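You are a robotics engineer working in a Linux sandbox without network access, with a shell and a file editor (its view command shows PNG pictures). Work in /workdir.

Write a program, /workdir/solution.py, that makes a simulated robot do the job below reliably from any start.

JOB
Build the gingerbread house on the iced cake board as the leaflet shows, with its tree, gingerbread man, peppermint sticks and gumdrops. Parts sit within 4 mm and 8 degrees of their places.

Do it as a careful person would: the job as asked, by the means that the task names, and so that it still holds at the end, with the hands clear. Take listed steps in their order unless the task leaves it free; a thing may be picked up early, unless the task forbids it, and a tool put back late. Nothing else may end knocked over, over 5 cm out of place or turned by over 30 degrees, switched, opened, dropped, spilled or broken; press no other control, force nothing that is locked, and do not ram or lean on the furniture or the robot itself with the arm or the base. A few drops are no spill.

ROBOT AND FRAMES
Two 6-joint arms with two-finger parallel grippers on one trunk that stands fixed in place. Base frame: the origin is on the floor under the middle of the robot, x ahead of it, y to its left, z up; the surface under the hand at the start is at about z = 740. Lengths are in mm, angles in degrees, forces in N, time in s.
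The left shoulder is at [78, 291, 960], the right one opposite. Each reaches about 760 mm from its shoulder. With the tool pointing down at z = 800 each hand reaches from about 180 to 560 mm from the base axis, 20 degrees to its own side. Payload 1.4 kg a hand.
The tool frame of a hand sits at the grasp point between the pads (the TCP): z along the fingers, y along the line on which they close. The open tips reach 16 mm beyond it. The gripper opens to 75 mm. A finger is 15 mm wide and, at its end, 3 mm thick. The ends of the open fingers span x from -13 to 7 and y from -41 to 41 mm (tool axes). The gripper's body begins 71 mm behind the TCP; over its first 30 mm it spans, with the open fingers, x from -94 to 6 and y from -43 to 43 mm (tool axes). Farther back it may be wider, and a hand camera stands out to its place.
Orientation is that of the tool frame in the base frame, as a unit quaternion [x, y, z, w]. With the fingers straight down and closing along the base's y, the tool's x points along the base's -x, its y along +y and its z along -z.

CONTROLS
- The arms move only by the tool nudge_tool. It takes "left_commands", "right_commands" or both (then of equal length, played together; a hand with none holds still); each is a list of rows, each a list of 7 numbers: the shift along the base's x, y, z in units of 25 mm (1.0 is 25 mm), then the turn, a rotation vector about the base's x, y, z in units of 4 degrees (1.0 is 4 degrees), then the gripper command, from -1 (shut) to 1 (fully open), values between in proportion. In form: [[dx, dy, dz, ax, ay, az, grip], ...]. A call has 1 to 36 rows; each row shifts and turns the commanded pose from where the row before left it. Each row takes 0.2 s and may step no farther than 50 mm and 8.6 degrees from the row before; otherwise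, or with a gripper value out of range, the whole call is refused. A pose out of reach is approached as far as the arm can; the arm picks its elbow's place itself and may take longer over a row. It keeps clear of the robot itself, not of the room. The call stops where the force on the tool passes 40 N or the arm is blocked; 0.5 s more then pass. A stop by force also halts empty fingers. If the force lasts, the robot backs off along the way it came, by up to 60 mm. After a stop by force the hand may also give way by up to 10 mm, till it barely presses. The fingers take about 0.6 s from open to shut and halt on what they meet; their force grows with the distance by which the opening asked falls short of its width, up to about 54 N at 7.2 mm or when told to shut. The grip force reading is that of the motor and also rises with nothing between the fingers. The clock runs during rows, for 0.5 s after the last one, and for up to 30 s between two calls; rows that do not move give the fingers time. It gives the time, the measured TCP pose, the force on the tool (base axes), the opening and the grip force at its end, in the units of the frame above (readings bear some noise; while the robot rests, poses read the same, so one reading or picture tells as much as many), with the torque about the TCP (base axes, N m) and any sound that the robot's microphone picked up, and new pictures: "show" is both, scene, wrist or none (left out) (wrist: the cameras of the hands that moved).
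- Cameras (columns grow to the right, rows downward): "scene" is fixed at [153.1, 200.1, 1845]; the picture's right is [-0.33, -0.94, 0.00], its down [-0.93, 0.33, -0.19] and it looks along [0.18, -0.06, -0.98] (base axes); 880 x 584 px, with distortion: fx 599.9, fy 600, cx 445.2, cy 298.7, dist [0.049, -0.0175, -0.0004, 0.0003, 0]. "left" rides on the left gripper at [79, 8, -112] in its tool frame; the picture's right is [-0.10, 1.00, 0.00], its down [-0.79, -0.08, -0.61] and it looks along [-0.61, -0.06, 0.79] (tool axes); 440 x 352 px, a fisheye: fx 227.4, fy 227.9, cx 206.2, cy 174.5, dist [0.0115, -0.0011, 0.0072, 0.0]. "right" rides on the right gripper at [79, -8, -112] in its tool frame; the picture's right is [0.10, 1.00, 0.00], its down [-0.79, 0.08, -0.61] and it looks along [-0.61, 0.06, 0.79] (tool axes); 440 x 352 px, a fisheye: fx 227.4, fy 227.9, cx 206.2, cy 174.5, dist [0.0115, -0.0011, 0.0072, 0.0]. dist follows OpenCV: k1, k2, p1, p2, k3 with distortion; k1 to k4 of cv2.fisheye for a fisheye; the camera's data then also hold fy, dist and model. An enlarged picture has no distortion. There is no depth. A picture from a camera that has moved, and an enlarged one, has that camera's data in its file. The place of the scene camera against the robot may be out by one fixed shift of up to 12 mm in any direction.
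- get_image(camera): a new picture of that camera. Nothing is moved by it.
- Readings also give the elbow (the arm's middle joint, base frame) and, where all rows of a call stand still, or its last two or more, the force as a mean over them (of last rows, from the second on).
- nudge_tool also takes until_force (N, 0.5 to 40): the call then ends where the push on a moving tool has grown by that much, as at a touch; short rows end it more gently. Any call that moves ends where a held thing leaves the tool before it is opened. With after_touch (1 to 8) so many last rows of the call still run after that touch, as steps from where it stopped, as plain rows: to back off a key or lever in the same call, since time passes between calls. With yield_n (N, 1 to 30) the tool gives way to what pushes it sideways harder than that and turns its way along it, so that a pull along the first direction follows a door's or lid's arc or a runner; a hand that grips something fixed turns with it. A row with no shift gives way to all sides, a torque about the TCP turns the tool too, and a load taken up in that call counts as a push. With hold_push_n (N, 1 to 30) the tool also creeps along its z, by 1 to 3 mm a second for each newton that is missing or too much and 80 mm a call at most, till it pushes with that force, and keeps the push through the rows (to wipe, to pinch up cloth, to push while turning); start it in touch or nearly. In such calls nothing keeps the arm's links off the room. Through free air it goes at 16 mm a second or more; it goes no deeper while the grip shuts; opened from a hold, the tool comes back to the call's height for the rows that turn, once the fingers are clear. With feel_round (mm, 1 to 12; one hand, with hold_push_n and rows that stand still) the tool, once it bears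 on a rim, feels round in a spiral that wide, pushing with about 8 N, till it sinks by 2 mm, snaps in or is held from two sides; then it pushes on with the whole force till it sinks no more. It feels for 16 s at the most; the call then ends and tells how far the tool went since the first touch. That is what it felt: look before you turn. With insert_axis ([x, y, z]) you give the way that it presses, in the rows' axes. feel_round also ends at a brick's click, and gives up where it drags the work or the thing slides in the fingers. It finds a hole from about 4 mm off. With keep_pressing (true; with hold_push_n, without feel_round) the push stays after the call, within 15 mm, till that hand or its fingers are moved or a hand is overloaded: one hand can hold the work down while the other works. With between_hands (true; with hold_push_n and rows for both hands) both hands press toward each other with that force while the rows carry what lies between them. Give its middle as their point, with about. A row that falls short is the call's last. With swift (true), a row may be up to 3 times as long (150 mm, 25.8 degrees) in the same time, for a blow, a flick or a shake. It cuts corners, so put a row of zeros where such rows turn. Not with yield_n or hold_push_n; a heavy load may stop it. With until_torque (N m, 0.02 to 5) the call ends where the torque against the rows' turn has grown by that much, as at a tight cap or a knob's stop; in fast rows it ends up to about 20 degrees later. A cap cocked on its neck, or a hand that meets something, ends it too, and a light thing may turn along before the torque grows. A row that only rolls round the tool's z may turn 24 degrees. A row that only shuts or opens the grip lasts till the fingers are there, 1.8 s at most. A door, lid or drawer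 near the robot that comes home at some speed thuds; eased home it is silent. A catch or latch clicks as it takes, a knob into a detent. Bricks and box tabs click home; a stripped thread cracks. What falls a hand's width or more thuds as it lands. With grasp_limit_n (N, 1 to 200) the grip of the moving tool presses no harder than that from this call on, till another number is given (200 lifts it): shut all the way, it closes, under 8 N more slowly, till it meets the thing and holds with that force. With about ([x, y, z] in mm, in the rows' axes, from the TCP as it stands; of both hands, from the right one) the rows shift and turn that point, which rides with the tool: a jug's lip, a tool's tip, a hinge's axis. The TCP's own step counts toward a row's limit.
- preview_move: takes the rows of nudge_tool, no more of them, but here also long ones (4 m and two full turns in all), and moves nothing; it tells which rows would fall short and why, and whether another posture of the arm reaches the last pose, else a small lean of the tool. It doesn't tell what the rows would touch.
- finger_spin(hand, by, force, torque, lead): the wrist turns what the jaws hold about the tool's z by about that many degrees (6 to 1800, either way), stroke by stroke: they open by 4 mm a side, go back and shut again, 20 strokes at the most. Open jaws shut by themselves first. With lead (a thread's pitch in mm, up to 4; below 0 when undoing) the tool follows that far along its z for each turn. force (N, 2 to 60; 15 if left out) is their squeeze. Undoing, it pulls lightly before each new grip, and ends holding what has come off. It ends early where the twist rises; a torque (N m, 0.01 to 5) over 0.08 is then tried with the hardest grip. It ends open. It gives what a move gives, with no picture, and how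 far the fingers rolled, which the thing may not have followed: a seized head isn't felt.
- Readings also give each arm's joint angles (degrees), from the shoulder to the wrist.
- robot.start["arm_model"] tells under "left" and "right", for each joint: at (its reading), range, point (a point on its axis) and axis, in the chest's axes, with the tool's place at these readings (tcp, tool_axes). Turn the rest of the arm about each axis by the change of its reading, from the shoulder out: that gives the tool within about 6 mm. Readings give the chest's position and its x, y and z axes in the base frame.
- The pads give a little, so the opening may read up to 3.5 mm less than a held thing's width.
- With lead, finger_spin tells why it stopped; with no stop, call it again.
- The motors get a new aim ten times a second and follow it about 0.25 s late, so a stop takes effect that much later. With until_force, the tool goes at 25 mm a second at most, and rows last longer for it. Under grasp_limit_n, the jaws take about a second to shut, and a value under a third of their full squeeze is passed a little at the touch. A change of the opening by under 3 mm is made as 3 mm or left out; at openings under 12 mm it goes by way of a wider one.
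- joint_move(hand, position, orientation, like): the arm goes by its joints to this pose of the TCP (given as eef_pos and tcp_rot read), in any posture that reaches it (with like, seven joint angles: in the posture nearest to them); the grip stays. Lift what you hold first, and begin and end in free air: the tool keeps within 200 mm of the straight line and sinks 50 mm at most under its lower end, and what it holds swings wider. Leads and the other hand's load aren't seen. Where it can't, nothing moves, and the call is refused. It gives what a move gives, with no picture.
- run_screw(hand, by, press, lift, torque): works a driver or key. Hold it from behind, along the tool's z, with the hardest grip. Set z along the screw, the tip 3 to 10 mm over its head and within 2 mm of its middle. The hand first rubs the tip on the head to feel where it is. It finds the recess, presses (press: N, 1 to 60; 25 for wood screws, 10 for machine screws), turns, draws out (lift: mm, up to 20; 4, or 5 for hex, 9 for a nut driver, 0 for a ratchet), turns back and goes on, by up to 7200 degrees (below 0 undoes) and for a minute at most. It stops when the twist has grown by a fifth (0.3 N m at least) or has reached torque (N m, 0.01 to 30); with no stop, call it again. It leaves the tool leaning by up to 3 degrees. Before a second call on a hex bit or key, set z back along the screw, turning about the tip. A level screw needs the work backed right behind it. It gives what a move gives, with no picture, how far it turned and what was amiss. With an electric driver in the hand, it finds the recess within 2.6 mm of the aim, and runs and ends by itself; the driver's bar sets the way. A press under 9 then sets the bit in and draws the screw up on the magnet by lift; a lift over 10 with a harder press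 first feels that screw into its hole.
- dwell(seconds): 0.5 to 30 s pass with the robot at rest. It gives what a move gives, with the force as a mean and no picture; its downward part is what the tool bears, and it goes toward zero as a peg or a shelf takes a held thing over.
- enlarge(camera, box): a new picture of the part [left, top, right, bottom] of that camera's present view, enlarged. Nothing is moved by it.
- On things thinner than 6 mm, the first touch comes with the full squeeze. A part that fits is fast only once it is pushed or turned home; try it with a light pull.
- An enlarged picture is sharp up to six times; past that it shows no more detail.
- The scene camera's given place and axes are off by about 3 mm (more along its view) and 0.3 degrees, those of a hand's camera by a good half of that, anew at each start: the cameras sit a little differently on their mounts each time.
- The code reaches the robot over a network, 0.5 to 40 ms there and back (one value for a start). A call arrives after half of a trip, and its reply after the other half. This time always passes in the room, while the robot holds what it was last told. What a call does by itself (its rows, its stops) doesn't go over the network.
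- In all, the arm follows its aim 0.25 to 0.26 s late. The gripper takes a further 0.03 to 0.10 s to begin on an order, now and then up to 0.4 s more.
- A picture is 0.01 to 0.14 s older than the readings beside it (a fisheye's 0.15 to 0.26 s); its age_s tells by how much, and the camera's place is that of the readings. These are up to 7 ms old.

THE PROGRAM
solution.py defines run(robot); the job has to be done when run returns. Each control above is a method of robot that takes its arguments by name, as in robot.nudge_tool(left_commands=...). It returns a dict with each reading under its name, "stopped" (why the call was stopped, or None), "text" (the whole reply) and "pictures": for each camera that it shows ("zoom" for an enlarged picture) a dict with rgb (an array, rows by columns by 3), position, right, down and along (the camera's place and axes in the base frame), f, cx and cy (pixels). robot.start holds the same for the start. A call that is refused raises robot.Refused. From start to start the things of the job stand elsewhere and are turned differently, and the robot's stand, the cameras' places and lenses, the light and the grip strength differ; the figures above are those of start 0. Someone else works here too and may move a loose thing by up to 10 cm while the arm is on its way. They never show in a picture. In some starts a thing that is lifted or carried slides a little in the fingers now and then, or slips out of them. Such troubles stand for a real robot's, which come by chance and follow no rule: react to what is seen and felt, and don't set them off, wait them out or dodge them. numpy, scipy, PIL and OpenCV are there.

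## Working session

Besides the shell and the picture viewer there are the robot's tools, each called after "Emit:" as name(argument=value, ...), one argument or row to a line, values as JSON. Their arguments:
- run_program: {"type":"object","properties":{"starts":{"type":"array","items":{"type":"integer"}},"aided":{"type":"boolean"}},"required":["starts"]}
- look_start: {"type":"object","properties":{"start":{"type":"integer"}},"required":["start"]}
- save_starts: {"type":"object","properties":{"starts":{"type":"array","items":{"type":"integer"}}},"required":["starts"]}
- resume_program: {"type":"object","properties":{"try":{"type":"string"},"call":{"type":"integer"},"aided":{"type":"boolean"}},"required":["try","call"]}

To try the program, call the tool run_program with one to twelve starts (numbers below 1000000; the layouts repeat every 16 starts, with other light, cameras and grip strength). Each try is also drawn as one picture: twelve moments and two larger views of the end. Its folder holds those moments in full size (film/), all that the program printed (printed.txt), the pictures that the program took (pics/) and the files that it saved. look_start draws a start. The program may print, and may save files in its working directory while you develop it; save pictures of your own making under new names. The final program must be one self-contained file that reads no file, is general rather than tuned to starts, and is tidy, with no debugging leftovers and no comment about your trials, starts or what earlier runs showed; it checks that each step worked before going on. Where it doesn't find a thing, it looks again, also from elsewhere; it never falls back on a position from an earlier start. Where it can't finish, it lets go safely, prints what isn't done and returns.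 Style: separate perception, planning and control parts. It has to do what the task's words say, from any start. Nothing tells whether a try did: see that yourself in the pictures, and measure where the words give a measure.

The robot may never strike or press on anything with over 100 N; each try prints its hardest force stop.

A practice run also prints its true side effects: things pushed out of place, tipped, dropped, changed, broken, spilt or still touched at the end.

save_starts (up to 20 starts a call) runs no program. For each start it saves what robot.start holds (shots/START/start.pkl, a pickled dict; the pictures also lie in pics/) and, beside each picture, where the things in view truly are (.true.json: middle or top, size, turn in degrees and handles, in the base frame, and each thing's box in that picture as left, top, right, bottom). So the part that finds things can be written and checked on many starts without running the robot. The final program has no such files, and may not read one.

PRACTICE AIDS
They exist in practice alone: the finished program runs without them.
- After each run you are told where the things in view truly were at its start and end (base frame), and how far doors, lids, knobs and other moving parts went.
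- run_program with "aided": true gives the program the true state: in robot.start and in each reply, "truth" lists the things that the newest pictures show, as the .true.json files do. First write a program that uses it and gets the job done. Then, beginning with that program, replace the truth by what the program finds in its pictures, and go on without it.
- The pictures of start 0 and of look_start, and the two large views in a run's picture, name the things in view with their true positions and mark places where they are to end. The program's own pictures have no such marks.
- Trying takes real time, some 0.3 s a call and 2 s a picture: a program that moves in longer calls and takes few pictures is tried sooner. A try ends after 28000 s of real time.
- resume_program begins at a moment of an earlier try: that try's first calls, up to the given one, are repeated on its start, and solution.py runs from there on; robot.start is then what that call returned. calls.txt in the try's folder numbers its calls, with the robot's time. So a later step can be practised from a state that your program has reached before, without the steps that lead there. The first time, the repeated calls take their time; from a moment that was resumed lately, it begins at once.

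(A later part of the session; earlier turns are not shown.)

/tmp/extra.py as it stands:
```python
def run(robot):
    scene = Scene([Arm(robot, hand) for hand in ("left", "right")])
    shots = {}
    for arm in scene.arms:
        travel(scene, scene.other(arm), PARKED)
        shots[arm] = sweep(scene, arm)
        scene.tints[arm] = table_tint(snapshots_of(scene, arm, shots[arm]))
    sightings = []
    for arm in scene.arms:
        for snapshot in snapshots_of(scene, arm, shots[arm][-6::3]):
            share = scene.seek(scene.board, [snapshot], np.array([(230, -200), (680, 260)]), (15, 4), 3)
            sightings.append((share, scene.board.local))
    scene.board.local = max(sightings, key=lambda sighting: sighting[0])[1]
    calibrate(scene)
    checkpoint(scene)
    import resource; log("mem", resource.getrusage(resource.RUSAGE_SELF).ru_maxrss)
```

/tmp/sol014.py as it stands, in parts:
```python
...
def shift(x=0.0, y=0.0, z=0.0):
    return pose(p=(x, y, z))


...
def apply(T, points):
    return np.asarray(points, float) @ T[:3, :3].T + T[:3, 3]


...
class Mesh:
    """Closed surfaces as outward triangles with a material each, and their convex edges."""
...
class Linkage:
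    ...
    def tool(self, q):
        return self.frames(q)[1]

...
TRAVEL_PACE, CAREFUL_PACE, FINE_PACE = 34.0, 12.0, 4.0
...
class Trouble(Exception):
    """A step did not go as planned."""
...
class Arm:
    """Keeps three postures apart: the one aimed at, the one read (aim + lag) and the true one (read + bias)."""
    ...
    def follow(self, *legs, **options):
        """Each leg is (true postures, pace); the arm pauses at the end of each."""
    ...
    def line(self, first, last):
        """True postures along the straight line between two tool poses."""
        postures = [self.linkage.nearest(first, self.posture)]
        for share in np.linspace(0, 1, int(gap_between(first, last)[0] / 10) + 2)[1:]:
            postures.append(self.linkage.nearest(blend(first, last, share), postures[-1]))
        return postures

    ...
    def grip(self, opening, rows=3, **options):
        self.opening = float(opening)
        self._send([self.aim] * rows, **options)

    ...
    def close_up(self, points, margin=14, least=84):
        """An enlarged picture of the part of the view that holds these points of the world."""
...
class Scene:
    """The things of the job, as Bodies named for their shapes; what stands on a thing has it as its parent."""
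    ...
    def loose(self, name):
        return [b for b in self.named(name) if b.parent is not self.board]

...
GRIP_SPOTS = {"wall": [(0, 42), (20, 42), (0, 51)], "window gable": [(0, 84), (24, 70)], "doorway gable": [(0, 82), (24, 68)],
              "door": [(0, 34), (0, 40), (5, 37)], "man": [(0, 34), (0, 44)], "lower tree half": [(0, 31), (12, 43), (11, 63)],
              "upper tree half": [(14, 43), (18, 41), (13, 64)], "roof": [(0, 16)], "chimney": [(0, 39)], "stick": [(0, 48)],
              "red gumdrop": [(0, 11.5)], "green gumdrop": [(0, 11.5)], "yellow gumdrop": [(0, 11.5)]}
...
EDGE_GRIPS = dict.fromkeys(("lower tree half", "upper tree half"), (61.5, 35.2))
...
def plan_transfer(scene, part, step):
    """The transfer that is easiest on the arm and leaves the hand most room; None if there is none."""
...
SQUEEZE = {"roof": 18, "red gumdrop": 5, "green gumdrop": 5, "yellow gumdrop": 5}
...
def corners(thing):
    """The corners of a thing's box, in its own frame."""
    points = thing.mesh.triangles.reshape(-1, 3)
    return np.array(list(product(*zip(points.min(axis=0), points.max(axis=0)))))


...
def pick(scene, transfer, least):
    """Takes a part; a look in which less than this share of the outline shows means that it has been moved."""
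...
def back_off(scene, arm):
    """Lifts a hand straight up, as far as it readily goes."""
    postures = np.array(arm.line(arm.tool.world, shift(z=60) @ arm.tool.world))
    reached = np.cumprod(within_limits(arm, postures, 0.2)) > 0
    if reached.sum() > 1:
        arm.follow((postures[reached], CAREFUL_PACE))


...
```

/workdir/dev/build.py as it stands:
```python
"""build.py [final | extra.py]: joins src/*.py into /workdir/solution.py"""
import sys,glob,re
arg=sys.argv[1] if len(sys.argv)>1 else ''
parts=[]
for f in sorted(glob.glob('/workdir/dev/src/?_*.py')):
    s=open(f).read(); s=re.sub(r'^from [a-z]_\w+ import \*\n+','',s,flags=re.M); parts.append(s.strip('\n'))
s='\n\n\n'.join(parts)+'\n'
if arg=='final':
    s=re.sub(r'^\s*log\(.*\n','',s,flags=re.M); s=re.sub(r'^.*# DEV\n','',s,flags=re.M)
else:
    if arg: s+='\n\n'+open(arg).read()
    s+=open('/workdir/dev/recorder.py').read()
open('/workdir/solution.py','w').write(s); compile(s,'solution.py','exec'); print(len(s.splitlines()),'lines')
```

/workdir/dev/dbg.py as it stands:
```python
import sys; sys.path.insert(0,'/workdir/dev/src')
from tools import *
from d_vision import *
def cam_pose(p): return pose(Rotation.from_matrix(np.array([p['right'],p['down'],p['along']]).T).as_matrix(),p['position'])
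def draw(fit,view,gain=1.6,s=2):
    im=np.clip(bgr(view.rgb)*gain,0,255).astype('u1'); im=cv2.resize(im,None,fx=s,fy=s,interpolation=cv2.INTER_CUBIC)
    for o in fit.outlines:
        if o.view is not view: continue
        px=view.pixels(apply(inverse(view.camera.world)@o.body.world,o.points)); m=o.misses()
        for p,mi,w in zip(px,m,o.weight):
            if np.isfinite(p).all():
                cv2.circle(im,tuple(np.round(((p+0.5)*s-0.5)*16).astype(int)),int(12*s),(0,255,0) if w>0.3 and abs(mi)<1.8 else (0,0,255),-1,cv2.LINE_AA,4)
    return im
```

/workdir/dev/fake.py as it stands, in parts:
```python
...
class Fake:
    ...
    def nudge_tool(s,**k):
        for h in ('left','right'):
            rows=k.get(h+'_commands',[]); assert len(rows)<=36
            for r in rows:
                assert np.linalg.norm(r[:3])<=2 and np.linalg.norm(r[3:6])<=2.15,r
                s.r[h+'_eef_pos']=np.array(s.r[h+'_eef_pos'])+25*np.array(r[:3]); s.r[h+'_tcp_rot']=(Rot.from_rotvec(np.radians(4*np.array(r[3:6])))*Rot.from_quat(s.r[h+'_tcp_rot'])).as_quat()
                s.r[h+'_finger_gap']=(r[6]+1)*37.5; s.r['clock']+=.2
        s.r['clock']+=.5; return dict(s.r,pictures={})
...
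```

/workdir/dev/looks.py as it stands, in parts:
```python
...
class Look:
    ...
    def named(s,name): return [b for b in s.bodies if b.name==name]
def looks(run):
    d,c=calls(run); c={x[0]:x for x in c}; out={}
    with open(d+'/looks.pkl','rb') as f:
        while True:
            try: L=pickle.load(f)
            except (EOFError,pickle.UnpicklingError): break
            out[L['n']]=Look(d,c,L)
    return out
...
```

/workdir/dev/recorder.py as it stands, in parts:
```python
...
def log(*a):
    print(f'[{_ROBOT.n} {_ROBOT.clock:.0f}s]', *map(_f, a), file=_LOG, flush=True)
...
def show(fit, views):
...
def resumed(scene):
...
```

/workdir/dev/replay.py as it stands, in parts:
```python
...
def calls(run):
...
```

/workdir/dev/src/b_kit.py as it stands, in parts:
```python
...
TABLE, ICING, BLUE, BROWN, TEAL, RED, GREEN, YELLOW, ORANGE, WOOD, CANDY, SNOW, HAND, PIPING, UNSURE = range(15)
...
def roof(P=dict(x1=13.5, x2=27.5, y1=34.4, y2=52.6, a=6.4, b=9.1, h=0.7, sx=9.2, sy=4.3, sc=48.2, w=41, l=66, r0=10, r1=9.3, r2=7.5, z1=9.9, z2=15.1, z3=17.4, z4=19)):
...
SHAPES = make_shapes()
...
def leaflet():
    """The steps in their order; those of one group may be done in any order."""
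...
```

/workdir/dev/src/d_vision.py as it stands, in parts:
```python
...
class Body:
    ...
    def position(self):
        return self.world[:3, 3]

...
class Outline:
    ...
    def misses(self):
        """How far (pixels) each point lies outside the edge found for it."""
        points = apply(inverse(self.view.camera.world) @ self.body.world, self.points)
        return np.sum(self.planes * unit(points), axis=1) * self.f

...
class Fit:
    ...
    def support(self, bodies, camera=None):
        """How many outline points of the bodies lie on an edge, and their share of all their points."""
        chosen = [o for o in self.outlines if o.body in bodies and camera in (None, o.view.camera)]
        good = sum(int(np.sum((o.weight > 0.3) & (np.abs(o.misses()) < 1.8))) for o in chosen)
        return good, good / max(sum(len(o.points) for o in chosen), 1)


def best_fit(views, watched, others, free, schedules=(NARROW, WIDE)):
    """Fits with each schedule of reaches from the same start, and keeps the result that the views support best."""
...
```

```bash
cd /workdir/dev; cat > /tmp/t.py <<'E'
from looks import *
import d_vision
def squashed(mesh,d,s):
    A=np.eye(4); A[:3,:3]+= (s-1)*np.outer(d,d); c=np.array([0,0,16.]); A[:3,3]=c-A[:3,:3]@c
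    return Mesh(apply(A,mesh.triangles),mesh.material,(apply(A,mesh.ends),mesh.sides,mesh.edge_material))
for run,ns in (('014_start0',(261,266,278,303,307,316,342,398,403)),('014_start1',(254,259,278,291)),('014_start13',(276,280))):
    L=looks(run); d=None
    for n in ns:
        n=min(L,key=lambda k:abs(k-n)); l=L[n]; roof=([b for b in l.freeb if b.name=='roof']or[b for b in l.named('roof') if b.parent is l.board and b.position[2]>820 and b.local[0,3]<-30])[0]
        if roof.parent.name.endswith('hand'): d=roof.local[1,:3]
        T0=roof.local; res=[]
        for v in l.views:
          r=[]
          for s in (0.92,0.94,0.96,0.98,1):
            roof.local=T0; roof.mesh=squashed(SHAPES['roof'],d,s)
            for k in range(2): f=best_fit([v],[roof],l.others,{roof:(10,10,10,5,5,5)})
            m=np.concatenate([[9]]+[o.misses()[o.weight>.3] for o in f.outlines])
            r.append(f'{f.support([roof])[1]:.2f}/{np.median(np.abs(m)):.2f}')
          res.append(' '.join(r))
        print(run,n,roof.parent.name,np.round(d,1),' || '.join(res))
E
./py /tmp/t.py
```

```text
014_start0 261 right hand [-0.  1.  0.] 0.90/0.45 0.94/0.25 0.93/0.30 0.82/0.42 0.74/0.56
014_start0 266 right hand [ 0.  1. -0.] 0.87/0.36 0.88/0.33 0.90/0.46 0.91/0.60 0.80/0.73 || 1.00/0.22 0.98/0.20 0.98/0.20 0.96/0.27 0.98/0.27
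014_start0 278 right hand [ 0.  1. -0.] 0.88/0.37 0.91/0.34 0.93/0.45 0.90/0.61 0.81/0.75 || 0.95/0.25 0.95/0.24 0.98/0.22 0.95/0.28 0.96/0.36
014_start0 303 right hand [-0.7  0.7 -0. ] 0.81/0.18 0.86/0.22 0.85/0.24 0.85/0.32 0.79/0.50
014_start0 307 right hand [-0.7  0.7 -0. ] 0.83/0.27 0.83/0.21 0.80/0.19 0.83/0.23 0.81/0.27 || 0.90/0.24 0.93/0.21 0.93/0.22 0.91/0.25 0.86/0.29
014_start0 316 right hand [-0.7  0.7 -0. ] 0.79/0.30 0.84/0.23 0.87/0.33 0.85/0.33 0.85/0.42 || 0.91/0.28 0.90/0.24 0.92/0.22 0.91/0.22 0.86/0.20
014_start0 342 board [-0.7  0.7 -0. ] 0.91/0.46 0.91/0.43 0.92/0.33 0.92/0.37 0.94/0.35 || 0.97/0.43 0.97/0.37 0.97/0.28 0.97/0.23 0.97/0.19
014_start0 398 board [-0.7  0.7 -0. ] 0.89/0.13 0.91/0.11 0.91/0.17 0.91/0.12 0.89/0.14 || 0.76/0.28 0.88/0.55 0.77/0.20 0.82/0.36 0.79/0.31
014_start0 404 board [-0.7  0.7 -0. ] 0.80/0.21 0.83/0.25 0.86/0.27 0.83/0.27 0.83/0.19 || 0.76/0.21 0.81/0.53 0.80/0.40 0.78/0.21 0.79/0.25
014_start1 254 right hand [-0.3  1.   0. ] 0.90/0.37 0.92/0.25 0.91/0.34 0.82/0.54 0.75/0.59
014_start1 259 right hand [-0.3  1.  -0. ] 0.93/0.40 0.93/0.38 0.93/0.41 0.87/0.60 0.79/0.81 || 1.00/0.32 1.00/0.23 1.00/0.20 0.99/0.29 0.95/0.26
014_start1 278 board [-0.3  1.  -0. ] 0.79/0.52 0.88/0.41 0.95/0.29 0.97/0.24 0.96/0.27 || 0.86/0.45 0.88/0.34 0.94/0.30 0.96/0.24 0.95/0.21
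014_start1 291 left hand [-0.5 -0.9  0. ] 0.88/0.25 0.86/0.18 0.86/0.18 0.86/0.27 0.81/0.27
014_start13 276 left hand [ 0.9  0.5 -0. ] 0.84/0.12 0.82/0.17 0.87/0.23 0.79/0.27 0.72/0.20
014_start13 280 left hand [0.9 0.5 0. ] 0.86/0.15 0.87/0.15 0.85/0.28 0.81/0.43 0.82/0.60 || 0.92/0.22 0.94/0.21 0.93/0.24 0.94/0.26 0.92/0.24
```

```bash
cd /workdir/dev
cat > /tmp/x.py <<'E'
def run(robot):
    scene = Scene([Arm(robot, hand) for hand in ("left", "right")]); resumed(scene)
    steps = {s.name: s for g in leaflet() for s in g}
    for name in ("door", "man", "lower tree half", "doorway gable", "roof", "chimney", "stick", "red gumdrop"):
        SQUEEZE[name] = 5
        t = plan_transfer(scene, scene.loose(name)[0], steps[name]); arm = t.arm; parent, local = t.part.parent, t.part.local
        log("PLAN", name)
        try: pick(scene, t, 0.4)
        except Trouble as e: log("TROUBLE", e); back_off(scene, arm); continue
        for n in (5, 8, 11, 14, 17, 20, 25, 30, 40, 60):
            r = robot.nudge_tool(**{arm.hand + "_commands": [[0] * 6 + [-1]] * 5}, grasp_limit_n=n)
            heard = [l for l in r["text"].split("\n") if "heard" in l]
            log("RAMP", name, n, r[arm.hand + "_finger_gap"], r[arm.hand + "_finger_force"], heard)
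            if name in ("roof", "red gumdrop"):
                view = arm.close_up(apply(t.part.world, corners(t.part))); show(best_fit([view], [t.part], arm.parts, {t.part: (0.1,) * 6}), [view])
            if heard: break
        arm.follow((arm.line(arm.tool.world, shift(z=-31) @ arm.tool.world), FINE_PACE)); arm.grip(t.grasp.width + 20)
        t.part.parent, t.part.local, arm.held = parent, local, None; back_off(scene, arm)
E
./py build.py /tmp/x.py; grep STATE ../runs/014_start9/log.txt; tail -3 ../runs/014_start9/calls.txt; grep -n "dwell" ../runs/014_start9/calls.txt
```

```text
1951 lines
[79 172s] STATE 79 cpu 62.39
[109 224s] STATE 109 cpu 71.56
[137 270s] STATE 137 cpu 84.78
[170 325s] STATE 170 cpu 94.96
[207 380s] STATE 207 cpu 104.14
267 475.0 s enlarge
268 475.1 s enlarge
269 478.3 s nudge_tool
79:79 172.5 s dwell
109:109 224.2 s dwell
137:137 270.0 s dwell
170:170 324.8 s dwell
207:207 380.2 s dwell
```

Emit:
resume_program(
  try="014_start9",
  call=137,
  aided=true,
)

```text
start 9: the program ran to its end; ended at 585 s after 203 calls; force stops 0; side effects: ginger gable0 broken; ginger tree0 broken; ginger roof0 broken; ginger door broken; ginger chimney broken; ginger stick1 broken; picture: runs/015_start9/film.png
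truly, at the start (base frame, mm): iced cake board middle [415.0, -12.0, 752.0], turned -3.0 degrees; gingerbread wall middle [314.0, 256.0, 779.0], turned -90.0 degrees; doorway gable middle [418.0, 255.0, 801.0], turned -90.0 degrees; tree half middle [411.0, 423.0, 789.0], turned -96.0 degrees; gingerbread roof middle [310.0, -224.0, 752.0], turned -8.0 degrees; gingerbread wall middle [366.0, 255.0, 779.0], turned -90.0 degrees; window gable middle [470.0, 255.0, 801.0], turned -90.0 degrees; tree half middle [463.0, 418.0, 789.0], turned -96.0 degrees; gingerbread roof middle [424.0, -212.0, 752.0], turned 3.0 degrees; gingerbread door cookie middle [308.0, 433.0, 773.0], turned -96.0 degrees; gingerbread man middle [360.0, 428.0, 778.0], turned -96.0 degrees; gingerbread chimney middle [517.0, -424.0, 763.0], turned -160.0 degrees; peppermint stick middle [580.0, -261.0, 775.0], turned -85.0 degrees; peppermint stick middle [583.0, -301.0, 775.0], turned -85.0 degrees; red gumdrop middle [464.0, -402.0, 750.0], turned -82.0 degrees; green gumdrop middle [503.0, -224.0, 750.0], turned 8.0 degrees
truly, at the end (base frame, mm): iced cake board middle [415.0, -12.0, 752.0], turned -3.0 degrees; gingerbread wall middle [431.0, 10.0, 781.0], turned -93.0 degrees; doorway gable middle [443.0, 256.0, 794.0], turned -90.0 degrees; tree half middle [414.0, 425.0, 789.0], turned -95.0 degrees; gingerbread roof middle [309.0, -218.0, 752.0], turned -10.0 degrees; gingerbread wall middle [346.0, 14.0, 781.0], turned -93.0 degrees; window gable middle [481.0, 255.0, 800.0], turned -90.0 degrees; tree half middle [464.0, 418.0, 789.0], turned -95.0 degrees; gingerbread roof middle [424.0, -212.0, 752.0], turned 3.0 degrees; gingerbread door cookie middle [10801.0, 10200.0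, -59975.0], turned -96.0 degrees; gingerbread man middle [362.0, 428.0, 778.0], turned -96.0 degrees; gingerbread chimney middle [520.0, -425.0, 764.0], turned -161.0 degrees; peppermint stick middle [581.0, -261.0, 775.0], turned -84.0 degrees; peppermint stick middle [585.0, -301.0, 775.0], turned -85.0 degrees; red gumdrop middle [463.0, -402.0, 749.0], turned -82.0 degrees; green gumdrop middle [503.0, -224.0, 750.0], turned 8.0 degrees
```

```bash
cd /workdir/runs; grep "PLAN\|RAMP\|gripped\|TROUBLE\|resumed\|Error" 015_start9/log.txt | sed 's/^\[[0-9]* [0-9]*s\]//' | tr '\n' ';' | sed 's/PLAN/\nPLAN/g; s/RAMP [a-z ]*//g; s/ ()//g'
```

```text
 resumed /workdir/runs/014_start9/state_137.npy 0.26; 
PLAN door;   gripped 9.20 9.30; TROUBLE lost sight of the narrow rack; 
PLAN man;   gripped 4.50 7.00; 5 4.50 7.60; 8 4.50 6.70; 11 4.50 7.30; 14 4.50 15.80; 17 4.50 15.90; 20 4.50 15.80; 25 4.20 21.50; 30 4.20 27.10; 40 4.20 33.50; 60 2.80 56.40; 
PLAN lower tree half;   gripped 3.60 6.70; 5 3.60 6.00; 8 3.90 6.80; 11 3.90 7.00; 14 3.40 15.50; 17 3.40 15.10; 20 3.40 21.80; 25 3.40 22.40; 30 3.40 27.40; 40 3.40 32.80; 60 2.20 56.00; 
PLAN doorway gable;   gripped 5.60 6.80; 5 5.60 6.60; 8 5.60 6.60; 11 5.60 6.00; 14 3.90 13.00; 17 3.90 13.30; 20 3.90 21.50; 25 3.90 21.80; 30 3.90 28.00; 40 3.60 33.10; 60 2.20 56.10; 
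PLAN roof;   gripped 19.60 3.90; 5 19.60 4.30; 8 19.00 6.50; 11 19.00 6.40; 14 18.50 14.10; 17 18.50 13.90; 20 18.20 20.50; 25 17.90 20.70; 30 16.80 26.30; 40 15.40 31.50; 60 11.20 55.80; 
PLAN chimney;   gripped 29.10 3.10; 5 29.10 3.40; 8 28.00 7.50; 11 28.00 8.10; 14 27.40 13.60; 17 27.40 13.60; 20 26.60 18.90; 25 26.00 20.80; 30 24.10 25.20; 40 22.40 29.50; 60 16.80 43.80; 
PLAN stick;   gripped 6.70 9.30; 5 6.70 9.70; 8 6.70 9.20; 11 6.70 9.10; 14 6.20 15.30; 17 6.20 15.30; 20 6.20 21.30; 25 6.20 21.50; 30 5.90 27.10; 40 5.90 32.90; 60 3.90 56.00; 
PLAN red gumdrop;   gripped 19.30 5.20; 5 19.30 5.60; 8 19.30 5.20; 11 18.80 8.70; 14 18.50 14.40; 17 18.50 15.00; 20 17.60 18.10; 25 16.80 21.10; 30 15.10 25.60; 40 13.70 29.90; 60 9.20 44.40;
```

```bash
cd /workdir/dev; cat > /tmp/t.py <<'E'
from replay import *
d,c=calls('015_start9'); last={}
keys=set()
for n,name,args,r in c:
    h=[l for l in r.get('text','').split('\n') if 'heard' in l]
    if h or r.get('stopped'): print(n,name,args.get('grasp_limit_n'),h,r.get('stopped'))
    t=r.get('truth') or []
    t=t['things'] if isinstance(t,dict) else t
    for x in t: keys|=set(x)
print(keys)
E
./py /tmp/t.py; grep -v "RAMP" ../runs/015_start9/log.txt | head -16 | cut -c1-150; ls ../runs/015_start9 ../runs/015_start9/film
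```

```text
146 nudge_tool 5 ['heard: crash'] None
{'foot_top_z', 'name', 'size', 'yaw', 'centre', 'tilt'}
[137 0s] resumed /workdir/runs/014_start9/state_137.npy 0.26
[137 0s] PLAN door
[139 279s]   look door (221,0.90) (35,0.73) hand [0.1 0.1 -0.5] thing [-2.9 1.8] 0.10
[141 282s]   look door (217,0.84) (33,0.60) hand [-0.0 0.1 -0.7] thing [-0.1 0.3] -0.10
[143 285s]   look door (160,0.63) (28,0.42) hand [0.5 -0.2 -0.5] thing [-0.3 -0.1] -0.00
[143 285s]   hover 10.00 [0.8 0.3 1.4] [0.4 0.2 0.1]
[145 287s]   look door (149,0.60) (26,0.39) hand [-0.0 -0.1 0.6] thing [0.0 -0.0] -0.10
[145 287s]   down [-0.2 -1.0 -1.3]
[146 290s]   gripped 9.20 9.30
[147 291s] TROUBLE lost sight of the narrow rack
[148 293s] PLAN man
[150 297s]   look man (297,0.81) (49,0.84) hand [-0.2 -0.0 -1.2] thing [1.9 -0.2] -0.10
[152 299s]   look man (295,0.78) (49,0.71) hand [-0.0 0.0 -1.3] thing [-0.4 0.1] -0.20
[154 302s]   look man (290,0.75) (57,0.69) hand [-0.1 0.2 0.0] thing [0.0 0.1] 0.10
[154 302s]   hover 10.00 [-0.9 1.1 -0.2] [0.2 -0.2 -0.1]
[156 305s]   look man (283,0.72) (59,0.69) hand [-0.1 -0.4 -0.8] thing [0.0 -0.3] 0.00
../runs/015_start9:
calls.pkl
calls.txt
film
film.png
fits
log.txt
looks.pkl
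pics
printed.txt
solution.py

../runs/015_start9/film:
00_0s.png
01_26s.png
02_47s.png
03_77s.png
04_113s.png
05_172s.png
06_208s.png
07_268s.png
08_332s.png
09_409s.png
10_481s.png
11_585s.png
```

View /workdir/runs/015_start9/film.png

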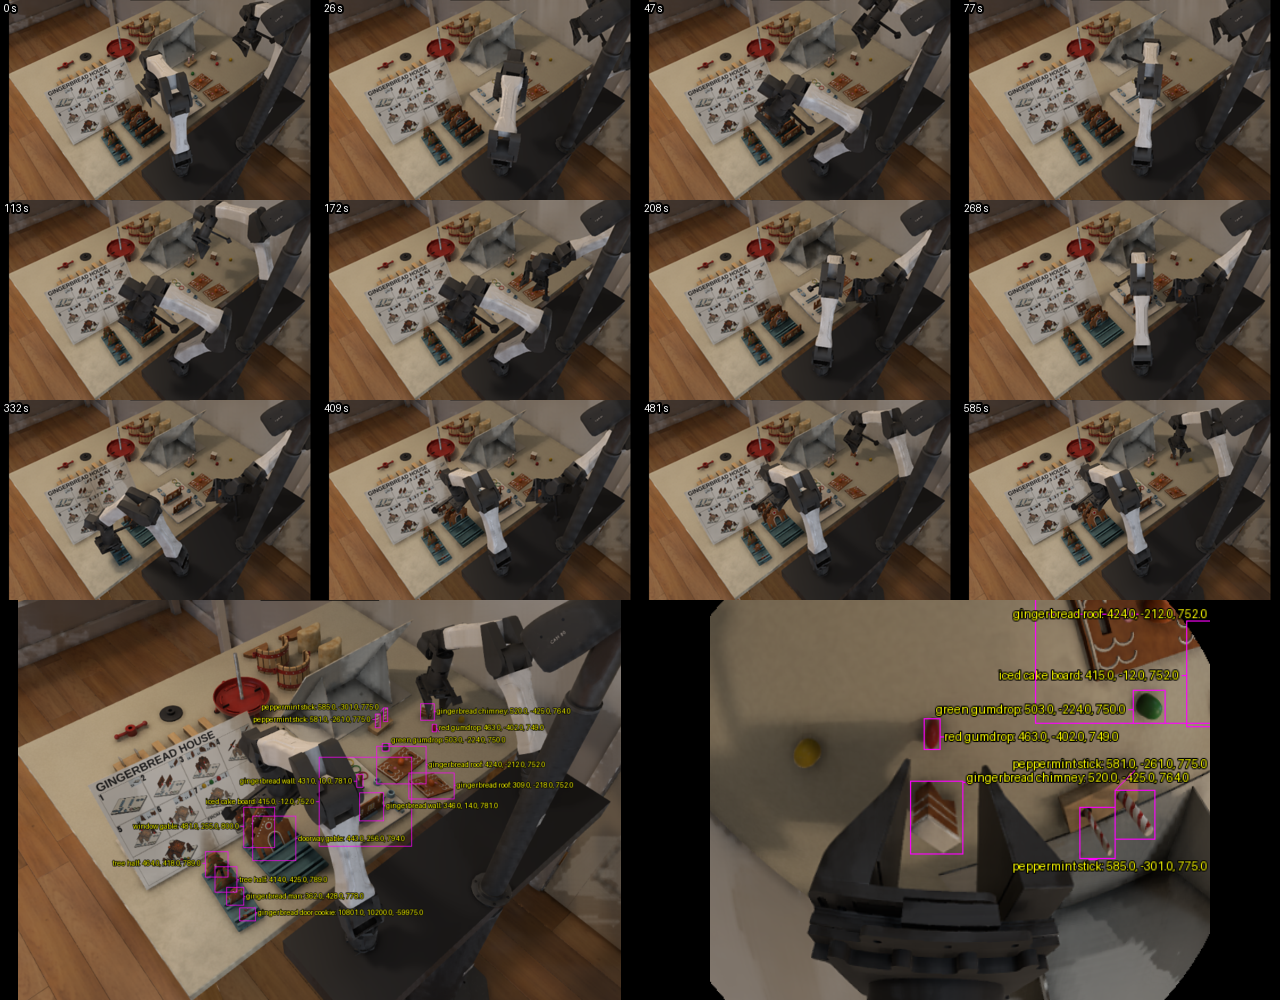

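```bash
cd /workdir/dev
cat > /tmp/x.py <<'E'
def run(robot):
    scene = Scene([Arm(robot, hand) for hand in ("left", "right")]); resumed(scene)
    steps = {s.name: s for g in leaflet() for s in g}
    name = "door"
    t = plan_transfer(scene, scene.loose(name)[0], steps[name]); arm = t.arm
    def grip(opening, rows=3, **o):
        for ask, n in ((7, 7), (26, 7), (5.5, 7), (26, 7), (4.5, 7), (26, 7), (3.5, 7), (26, 7), (3.5, 200), (26, 7), (2.5, 7), (26, 7), (2.5, 14), (26, 7), (1.5, 7), (26, 7), (1.5, 14), (26, 7), (2.5, 200), (26, 7), (0.8, 7), (26, 7), (1.5, 200), (26, 7), (0.5, 200)):
            r = robot.nudge_tool(**{arm.hand + "_commands": [[0] * 6 + [2 * ask / 75 - 1]] * 4}, grasp_limit_n=n)
            heard = [l for l in r["text"].split("\n") if "heard" in l]
            if ask < 20: log("RAMP", ask, n, r[arm.hand + "_finger_gap"], r[arm.hand + "_finger_force"], heard)
            if heard: break
        raise Trouble("end")
    arm.grip = grip
    pick(scene, t, 0.4)
E
./py build.py /tmp/x.py
```

```text
1947 lines
```

Emit:
resume_program(
  try="014_start9",
  call=137,
)

```text
start 9: the program ran to its end; ended at 298 s after 13 calls; force stops 0; side effects: ginger door broken; bit~0/5 is still touched; picture: runs/016_start9/film.png
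truly, at the start (base frame, mm): iced cake board middle [415.0, -12.0, 752.0], turned -3.0 degrees; gingerbread wall middle [314.0, 256.0, 779.0], turned -90.0 degrees; doorway gable middle [418.0, 255.0, 801.0], turned -90.0 degrees; tree half middle [411.0, 423.0, 789.0], turned -96.0 degrees; gingerbread roof middle [310.0, -224.0, 752.0], turned -8.0 degrees; gingerbread wall middle [366.0, 255.0, 779.0], turned -90.0 degrees; window gable middle [470.0, 255.0, 801.0], turned -90.0 degrees; tree half middle [463.0, 418.0, 789.0], turned -96.0 degrees; gingerbread roof middle [424.0, -212.0, 752.0], turned 3.0 degrees; gingerbread door cookie middle [308.0, 433.0, 773.0], turned -96.0 degrees; gingerbread man middle [360.0, 428.0, 778.0], turned -96.0 degrees; gingerbread chimney middle [517.0, -424.0, 763.0], turned -160.0 degrees; peppermint stick middle [580.0, -261.0, 775.0], turned -85.0 degrees; peppermint stick middle [583.0, -301.0, 775.0], turned -85.0 degrees; red gumdrop middle [464.0, -402.0, 750.0], turned -82.0 degrees; green gumdrop middle [503.0, -224.0, 750.0], turned 8.0 degrees
truly, at the end (base frame, mm): iced cake board middle [415.0, -12.0, 752.0], turned -3.0 degrees; gingerbread wall middle [431.0, 10.0, 781.0], turned -93.0 degrees; doorway gable middle [418.0, 255.0, 801.0], turned -90.0 degrees; tree half middle [412.0, 423.0, 789.0], turned -96.0 degrees; gingerbread roof middle [310.0, -224.0, 752.0], turned -8.0 degrees; gingerbread wall middle [346.0, 14.0, 781.0], turned -93.0 degrees; window gable middle [470.0, 255.0, 801.0], turned -90.0 degrees; tree half middle [464.0, 418.0, 789.0], turned -96.0 degrees; gingerbread roof middle [424.0, -212.0, 752.0], turned 3.0 degrees; gingerbread door cookie middle [10801.0, 10200.0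, -59975.0], turned -95.0 degrees; gingerbread man middle [360.0, 428.0, 778.0], turned -96.0 degrees; gingerbread chimney middle [517.0, -424.0, 763.0], turned -160.0 degrees; peppermint stick middle [580.0, -261.0, 775.0], turned -85.0 degrees; peppermint stick middle [583.0, -301.0, 775.0], turned -85.0 degrees; red gumdrop middle [464.0, -402.0, 750.0], turned -82.0 degrees; green gumdrop middle [503.0, -224.0, 750.0], turned 8.0 degrees
CRASH <run_path>.Trouble: end
```

```bash
cd /workdir/runs; grep "RAMP" 016_start9/log.txt
```

```text
[146 289s] RAMP 7 7 7.00 0.00 ()
[148 293s] RAMP 5.50 7 5.90 4.60 ()
[150 298s] RAMP 4.50 7 5.90 31.00 (heard: crash)
```

```bash
cd /workdir/dev; cat > /tmp/x.py <<'E'
def run(robot):
    scene = Scene([Arm(robot, hand) for hand in ("left", "right")]); resumed(scene)
    steps = {s.name: s for g in leaflet() for s in g}
    name = "door"; GRIP_SPOTS[name] = []; EDGE_GRIPS[name] = (29, 29.8); SQUEEZE[name] = 5
    t = plan_transfer(scene, scene.loose(name)[0], steps[name]); arm = t.arm
    pick(scene, t, 0.4)
    for n in (5, 7, 9, 12, 14, 17, 20, 25, 30, 40, 60):
        r = robot.nudge_tool(**{arm.hand + "_commands": [[0] * 6 + [-1]] * 5}, grasp_limit_n=n)
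        heard = [l for l in r["text"].split("\n") if "heard" in l]
        log("RAMP", name, n, r[arm.hand + "_finger_gap"], r[arm.hand + "_finger_force"], heard)
        if heard: break
E
./py build.py /tmp/x.py
```

```text
1944 lines
```

Emit:
resume_program(
  try="014_start9",
  call=137,
)

```text
start 9: the program ran to its end; ended at 302 s after 19 calls; force stops 0; side effects: ginger door broken; picture: runs/017_start9/film.png
truly, at the start (base frame, mm): iced cake board middle [415.0, -12.0, 752.0], turned -3.0 degrees; gingerbread wall middle [314.0, 256.0, 779.0], turned -90.0 degrees; doorway gable middle [418.0, 255.0, 801.0], turned -90.0 degrees; tree half middle [411.0, 423.0, 789.0], turned -96.0 degrees; gingerbread roof middle [310.0, -224.0, 752.0], turned -8.0 degrees; gingerbread wall middle [366.0, 255.0, 779.0], turned -90.0 degrees; window gable middle [470.0, 255.0, 801.0], turned -90.0 degrees; tree half middle [463.0, 418.0, 789.0], turned -96.0 degrees; gingerbread roof middle [424.0, -212.0, 752.0], turned 3.0 degrees; gingerbread door cookie middle [308.0, 433.0, 773.0], turned -96.0 degrees; gingerbread man middle [360.0, 428.0, 778.0], turned -96.0 degrees; gingerbread chimney middle [517.0, -424.0, 763.0], turned -160.0 degrees; peppermint stick middle [580.0, -261.0, 775.0], turned -85.0 degrees; peppermint stick middle [583.0, -301.0, 775.0], turned -85.0 degrees; red gumdrop middle [464.0, -402.0, 750.0], turned -82.0 degrees; green gumdrop middle [503.0, -224.0, 750.0], turned 8.0 degrees
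truly, at the end (base frame, mm): iced cake board middle [415.0, -12.0, 752.0], turned -3.0 degrees; gingerbread wall middle [431.0, 10.0, 781.0], turned -93.0 degrees; doorway gable middle [418.0, 255.0, 801.0], turned -90.0 degrees; tree half middle [413.0, 423.0, 789.0], turned -96.0 degrees; gingerbread roof middle [310.0, -224.0, 752.0], turned -8.0 degrees; gingerbread wall middle [346.0, 14.0, 781.0], turned -93.0 degrees; window gable middle [470.0, 255.0, 801.0], turned -90.0 degrees; tree half middle [465.0, 418.0, 789.0], turned -96.0 degrees; gingerbread roof middle [424.0, -212.0, 752.0], turned 3.0 degrees; gingerbread door cookie middle [10800.0, 10200.0, -59975.0], turned -95.0 degrees; gingerbread man middle [361.0, 428.0, 778.0], turned -96.0 degrees; gingerbread chimney middle [517.0, -424.0, 763.0], turned -160.0 degrees; peppermint stick middle [580.0, -261.0, 775.0], turned -85.0 degrees; peppermint stick middle [583.0, -301.0, 775.0], turned -85.0 degrees; red gumdrop middle [464.0, -402.0, 750.0], turned -82.0 degrees; green gumdrop middle [503.0, -224.0, 750.0], turned 8.0 degrees
```

```bash
cd /workdir/runs; tail -22 017_start9/log.txt | cut -c1-150
```

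```text
[137 0s] resumed /workdir/runs/014_start9/state_137.npy 0.26
[139 278s]   look door (274,0.96) (37,1.00) hand [0.0 -0.0 0.1] thing [-0.8 0.3] 0.10
[141 281s]   look door (261,0.90) (42,1.00) hand [0.1 -0.1 -0.8] thing [-0.2 0.9] -0.10
[143 284s]   look door (255,0.85) (46,1.00) hand [0.3 -0.3 -1.1] thing [-0.2 0.2] -0.10
[143 284s]   hover 10.00 [0.6 -0.1 -0.8] [0.1 0.3 0.1]
[145 286s]   look door (225,0.86) (48,1.00) hand [-0.3 -0.3 0.1] thing [-0.0 -0.0] -0.00
[145 286s]   down [-0.4 -0.6 0.2]
[146 288s]   gripped 29.70 7.50
[147 290s]   lifted 29.70 7.40
[148 290s]   in hand (43,0.91) [-0.1 0.8 -0.2 0.2 -0.5 -0.2]
[149 292s] RAMP door 5 29.70 7.50 ()
[150 293s] RAMP door 7 29.70 7.40 ()
[151 295s] RAMP door 9 29.70 7.50 ()
[152 297s] RAMP door 12 29.70 7.80 ()
[153 298s] RAMP door 14 29.70 15.60 ()
[154 300s] RAMP door 17 29.70 15.40 ()
[155 301s] RAMP door 20 29.40 16.50 ()
[156 302s] RAMP door 25 17.40 0.60 (heard: crash)
```

```bash
cd /workdir/dev; ls; wc -l src/*
```

```text
base0.py
boardP.pkl
board_fit.py
build.py
calib.pkl
calib2.pkl
calib_fit.py
dbg.py
ed.py
fake.py
fingerP.pkl
finger_fit.py
looks.py
partsP.pkl
parts_param.py
plan_test.py
py
recorder.py
replay.py
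rerun.py
shape.py
sheet.py
src
survey_test.py
tools.py
tr.py
truth.py
z13.pkl
z5.pkl
z6.pkl
  188 src/a_geometry.py
  145 src/b_kit.py
   32 src/c_hand.py
  240 src/d_vision.py
  115 src/e_search.py
   86 src/f_kinematics.py
  161 src/g_arm.py
  157 src/h_scene.py
  162 src/i_space.py
  119 src/j_plan.py
  161 src/k_moves.py
  250 src/l_handle.py
 1816 total
```

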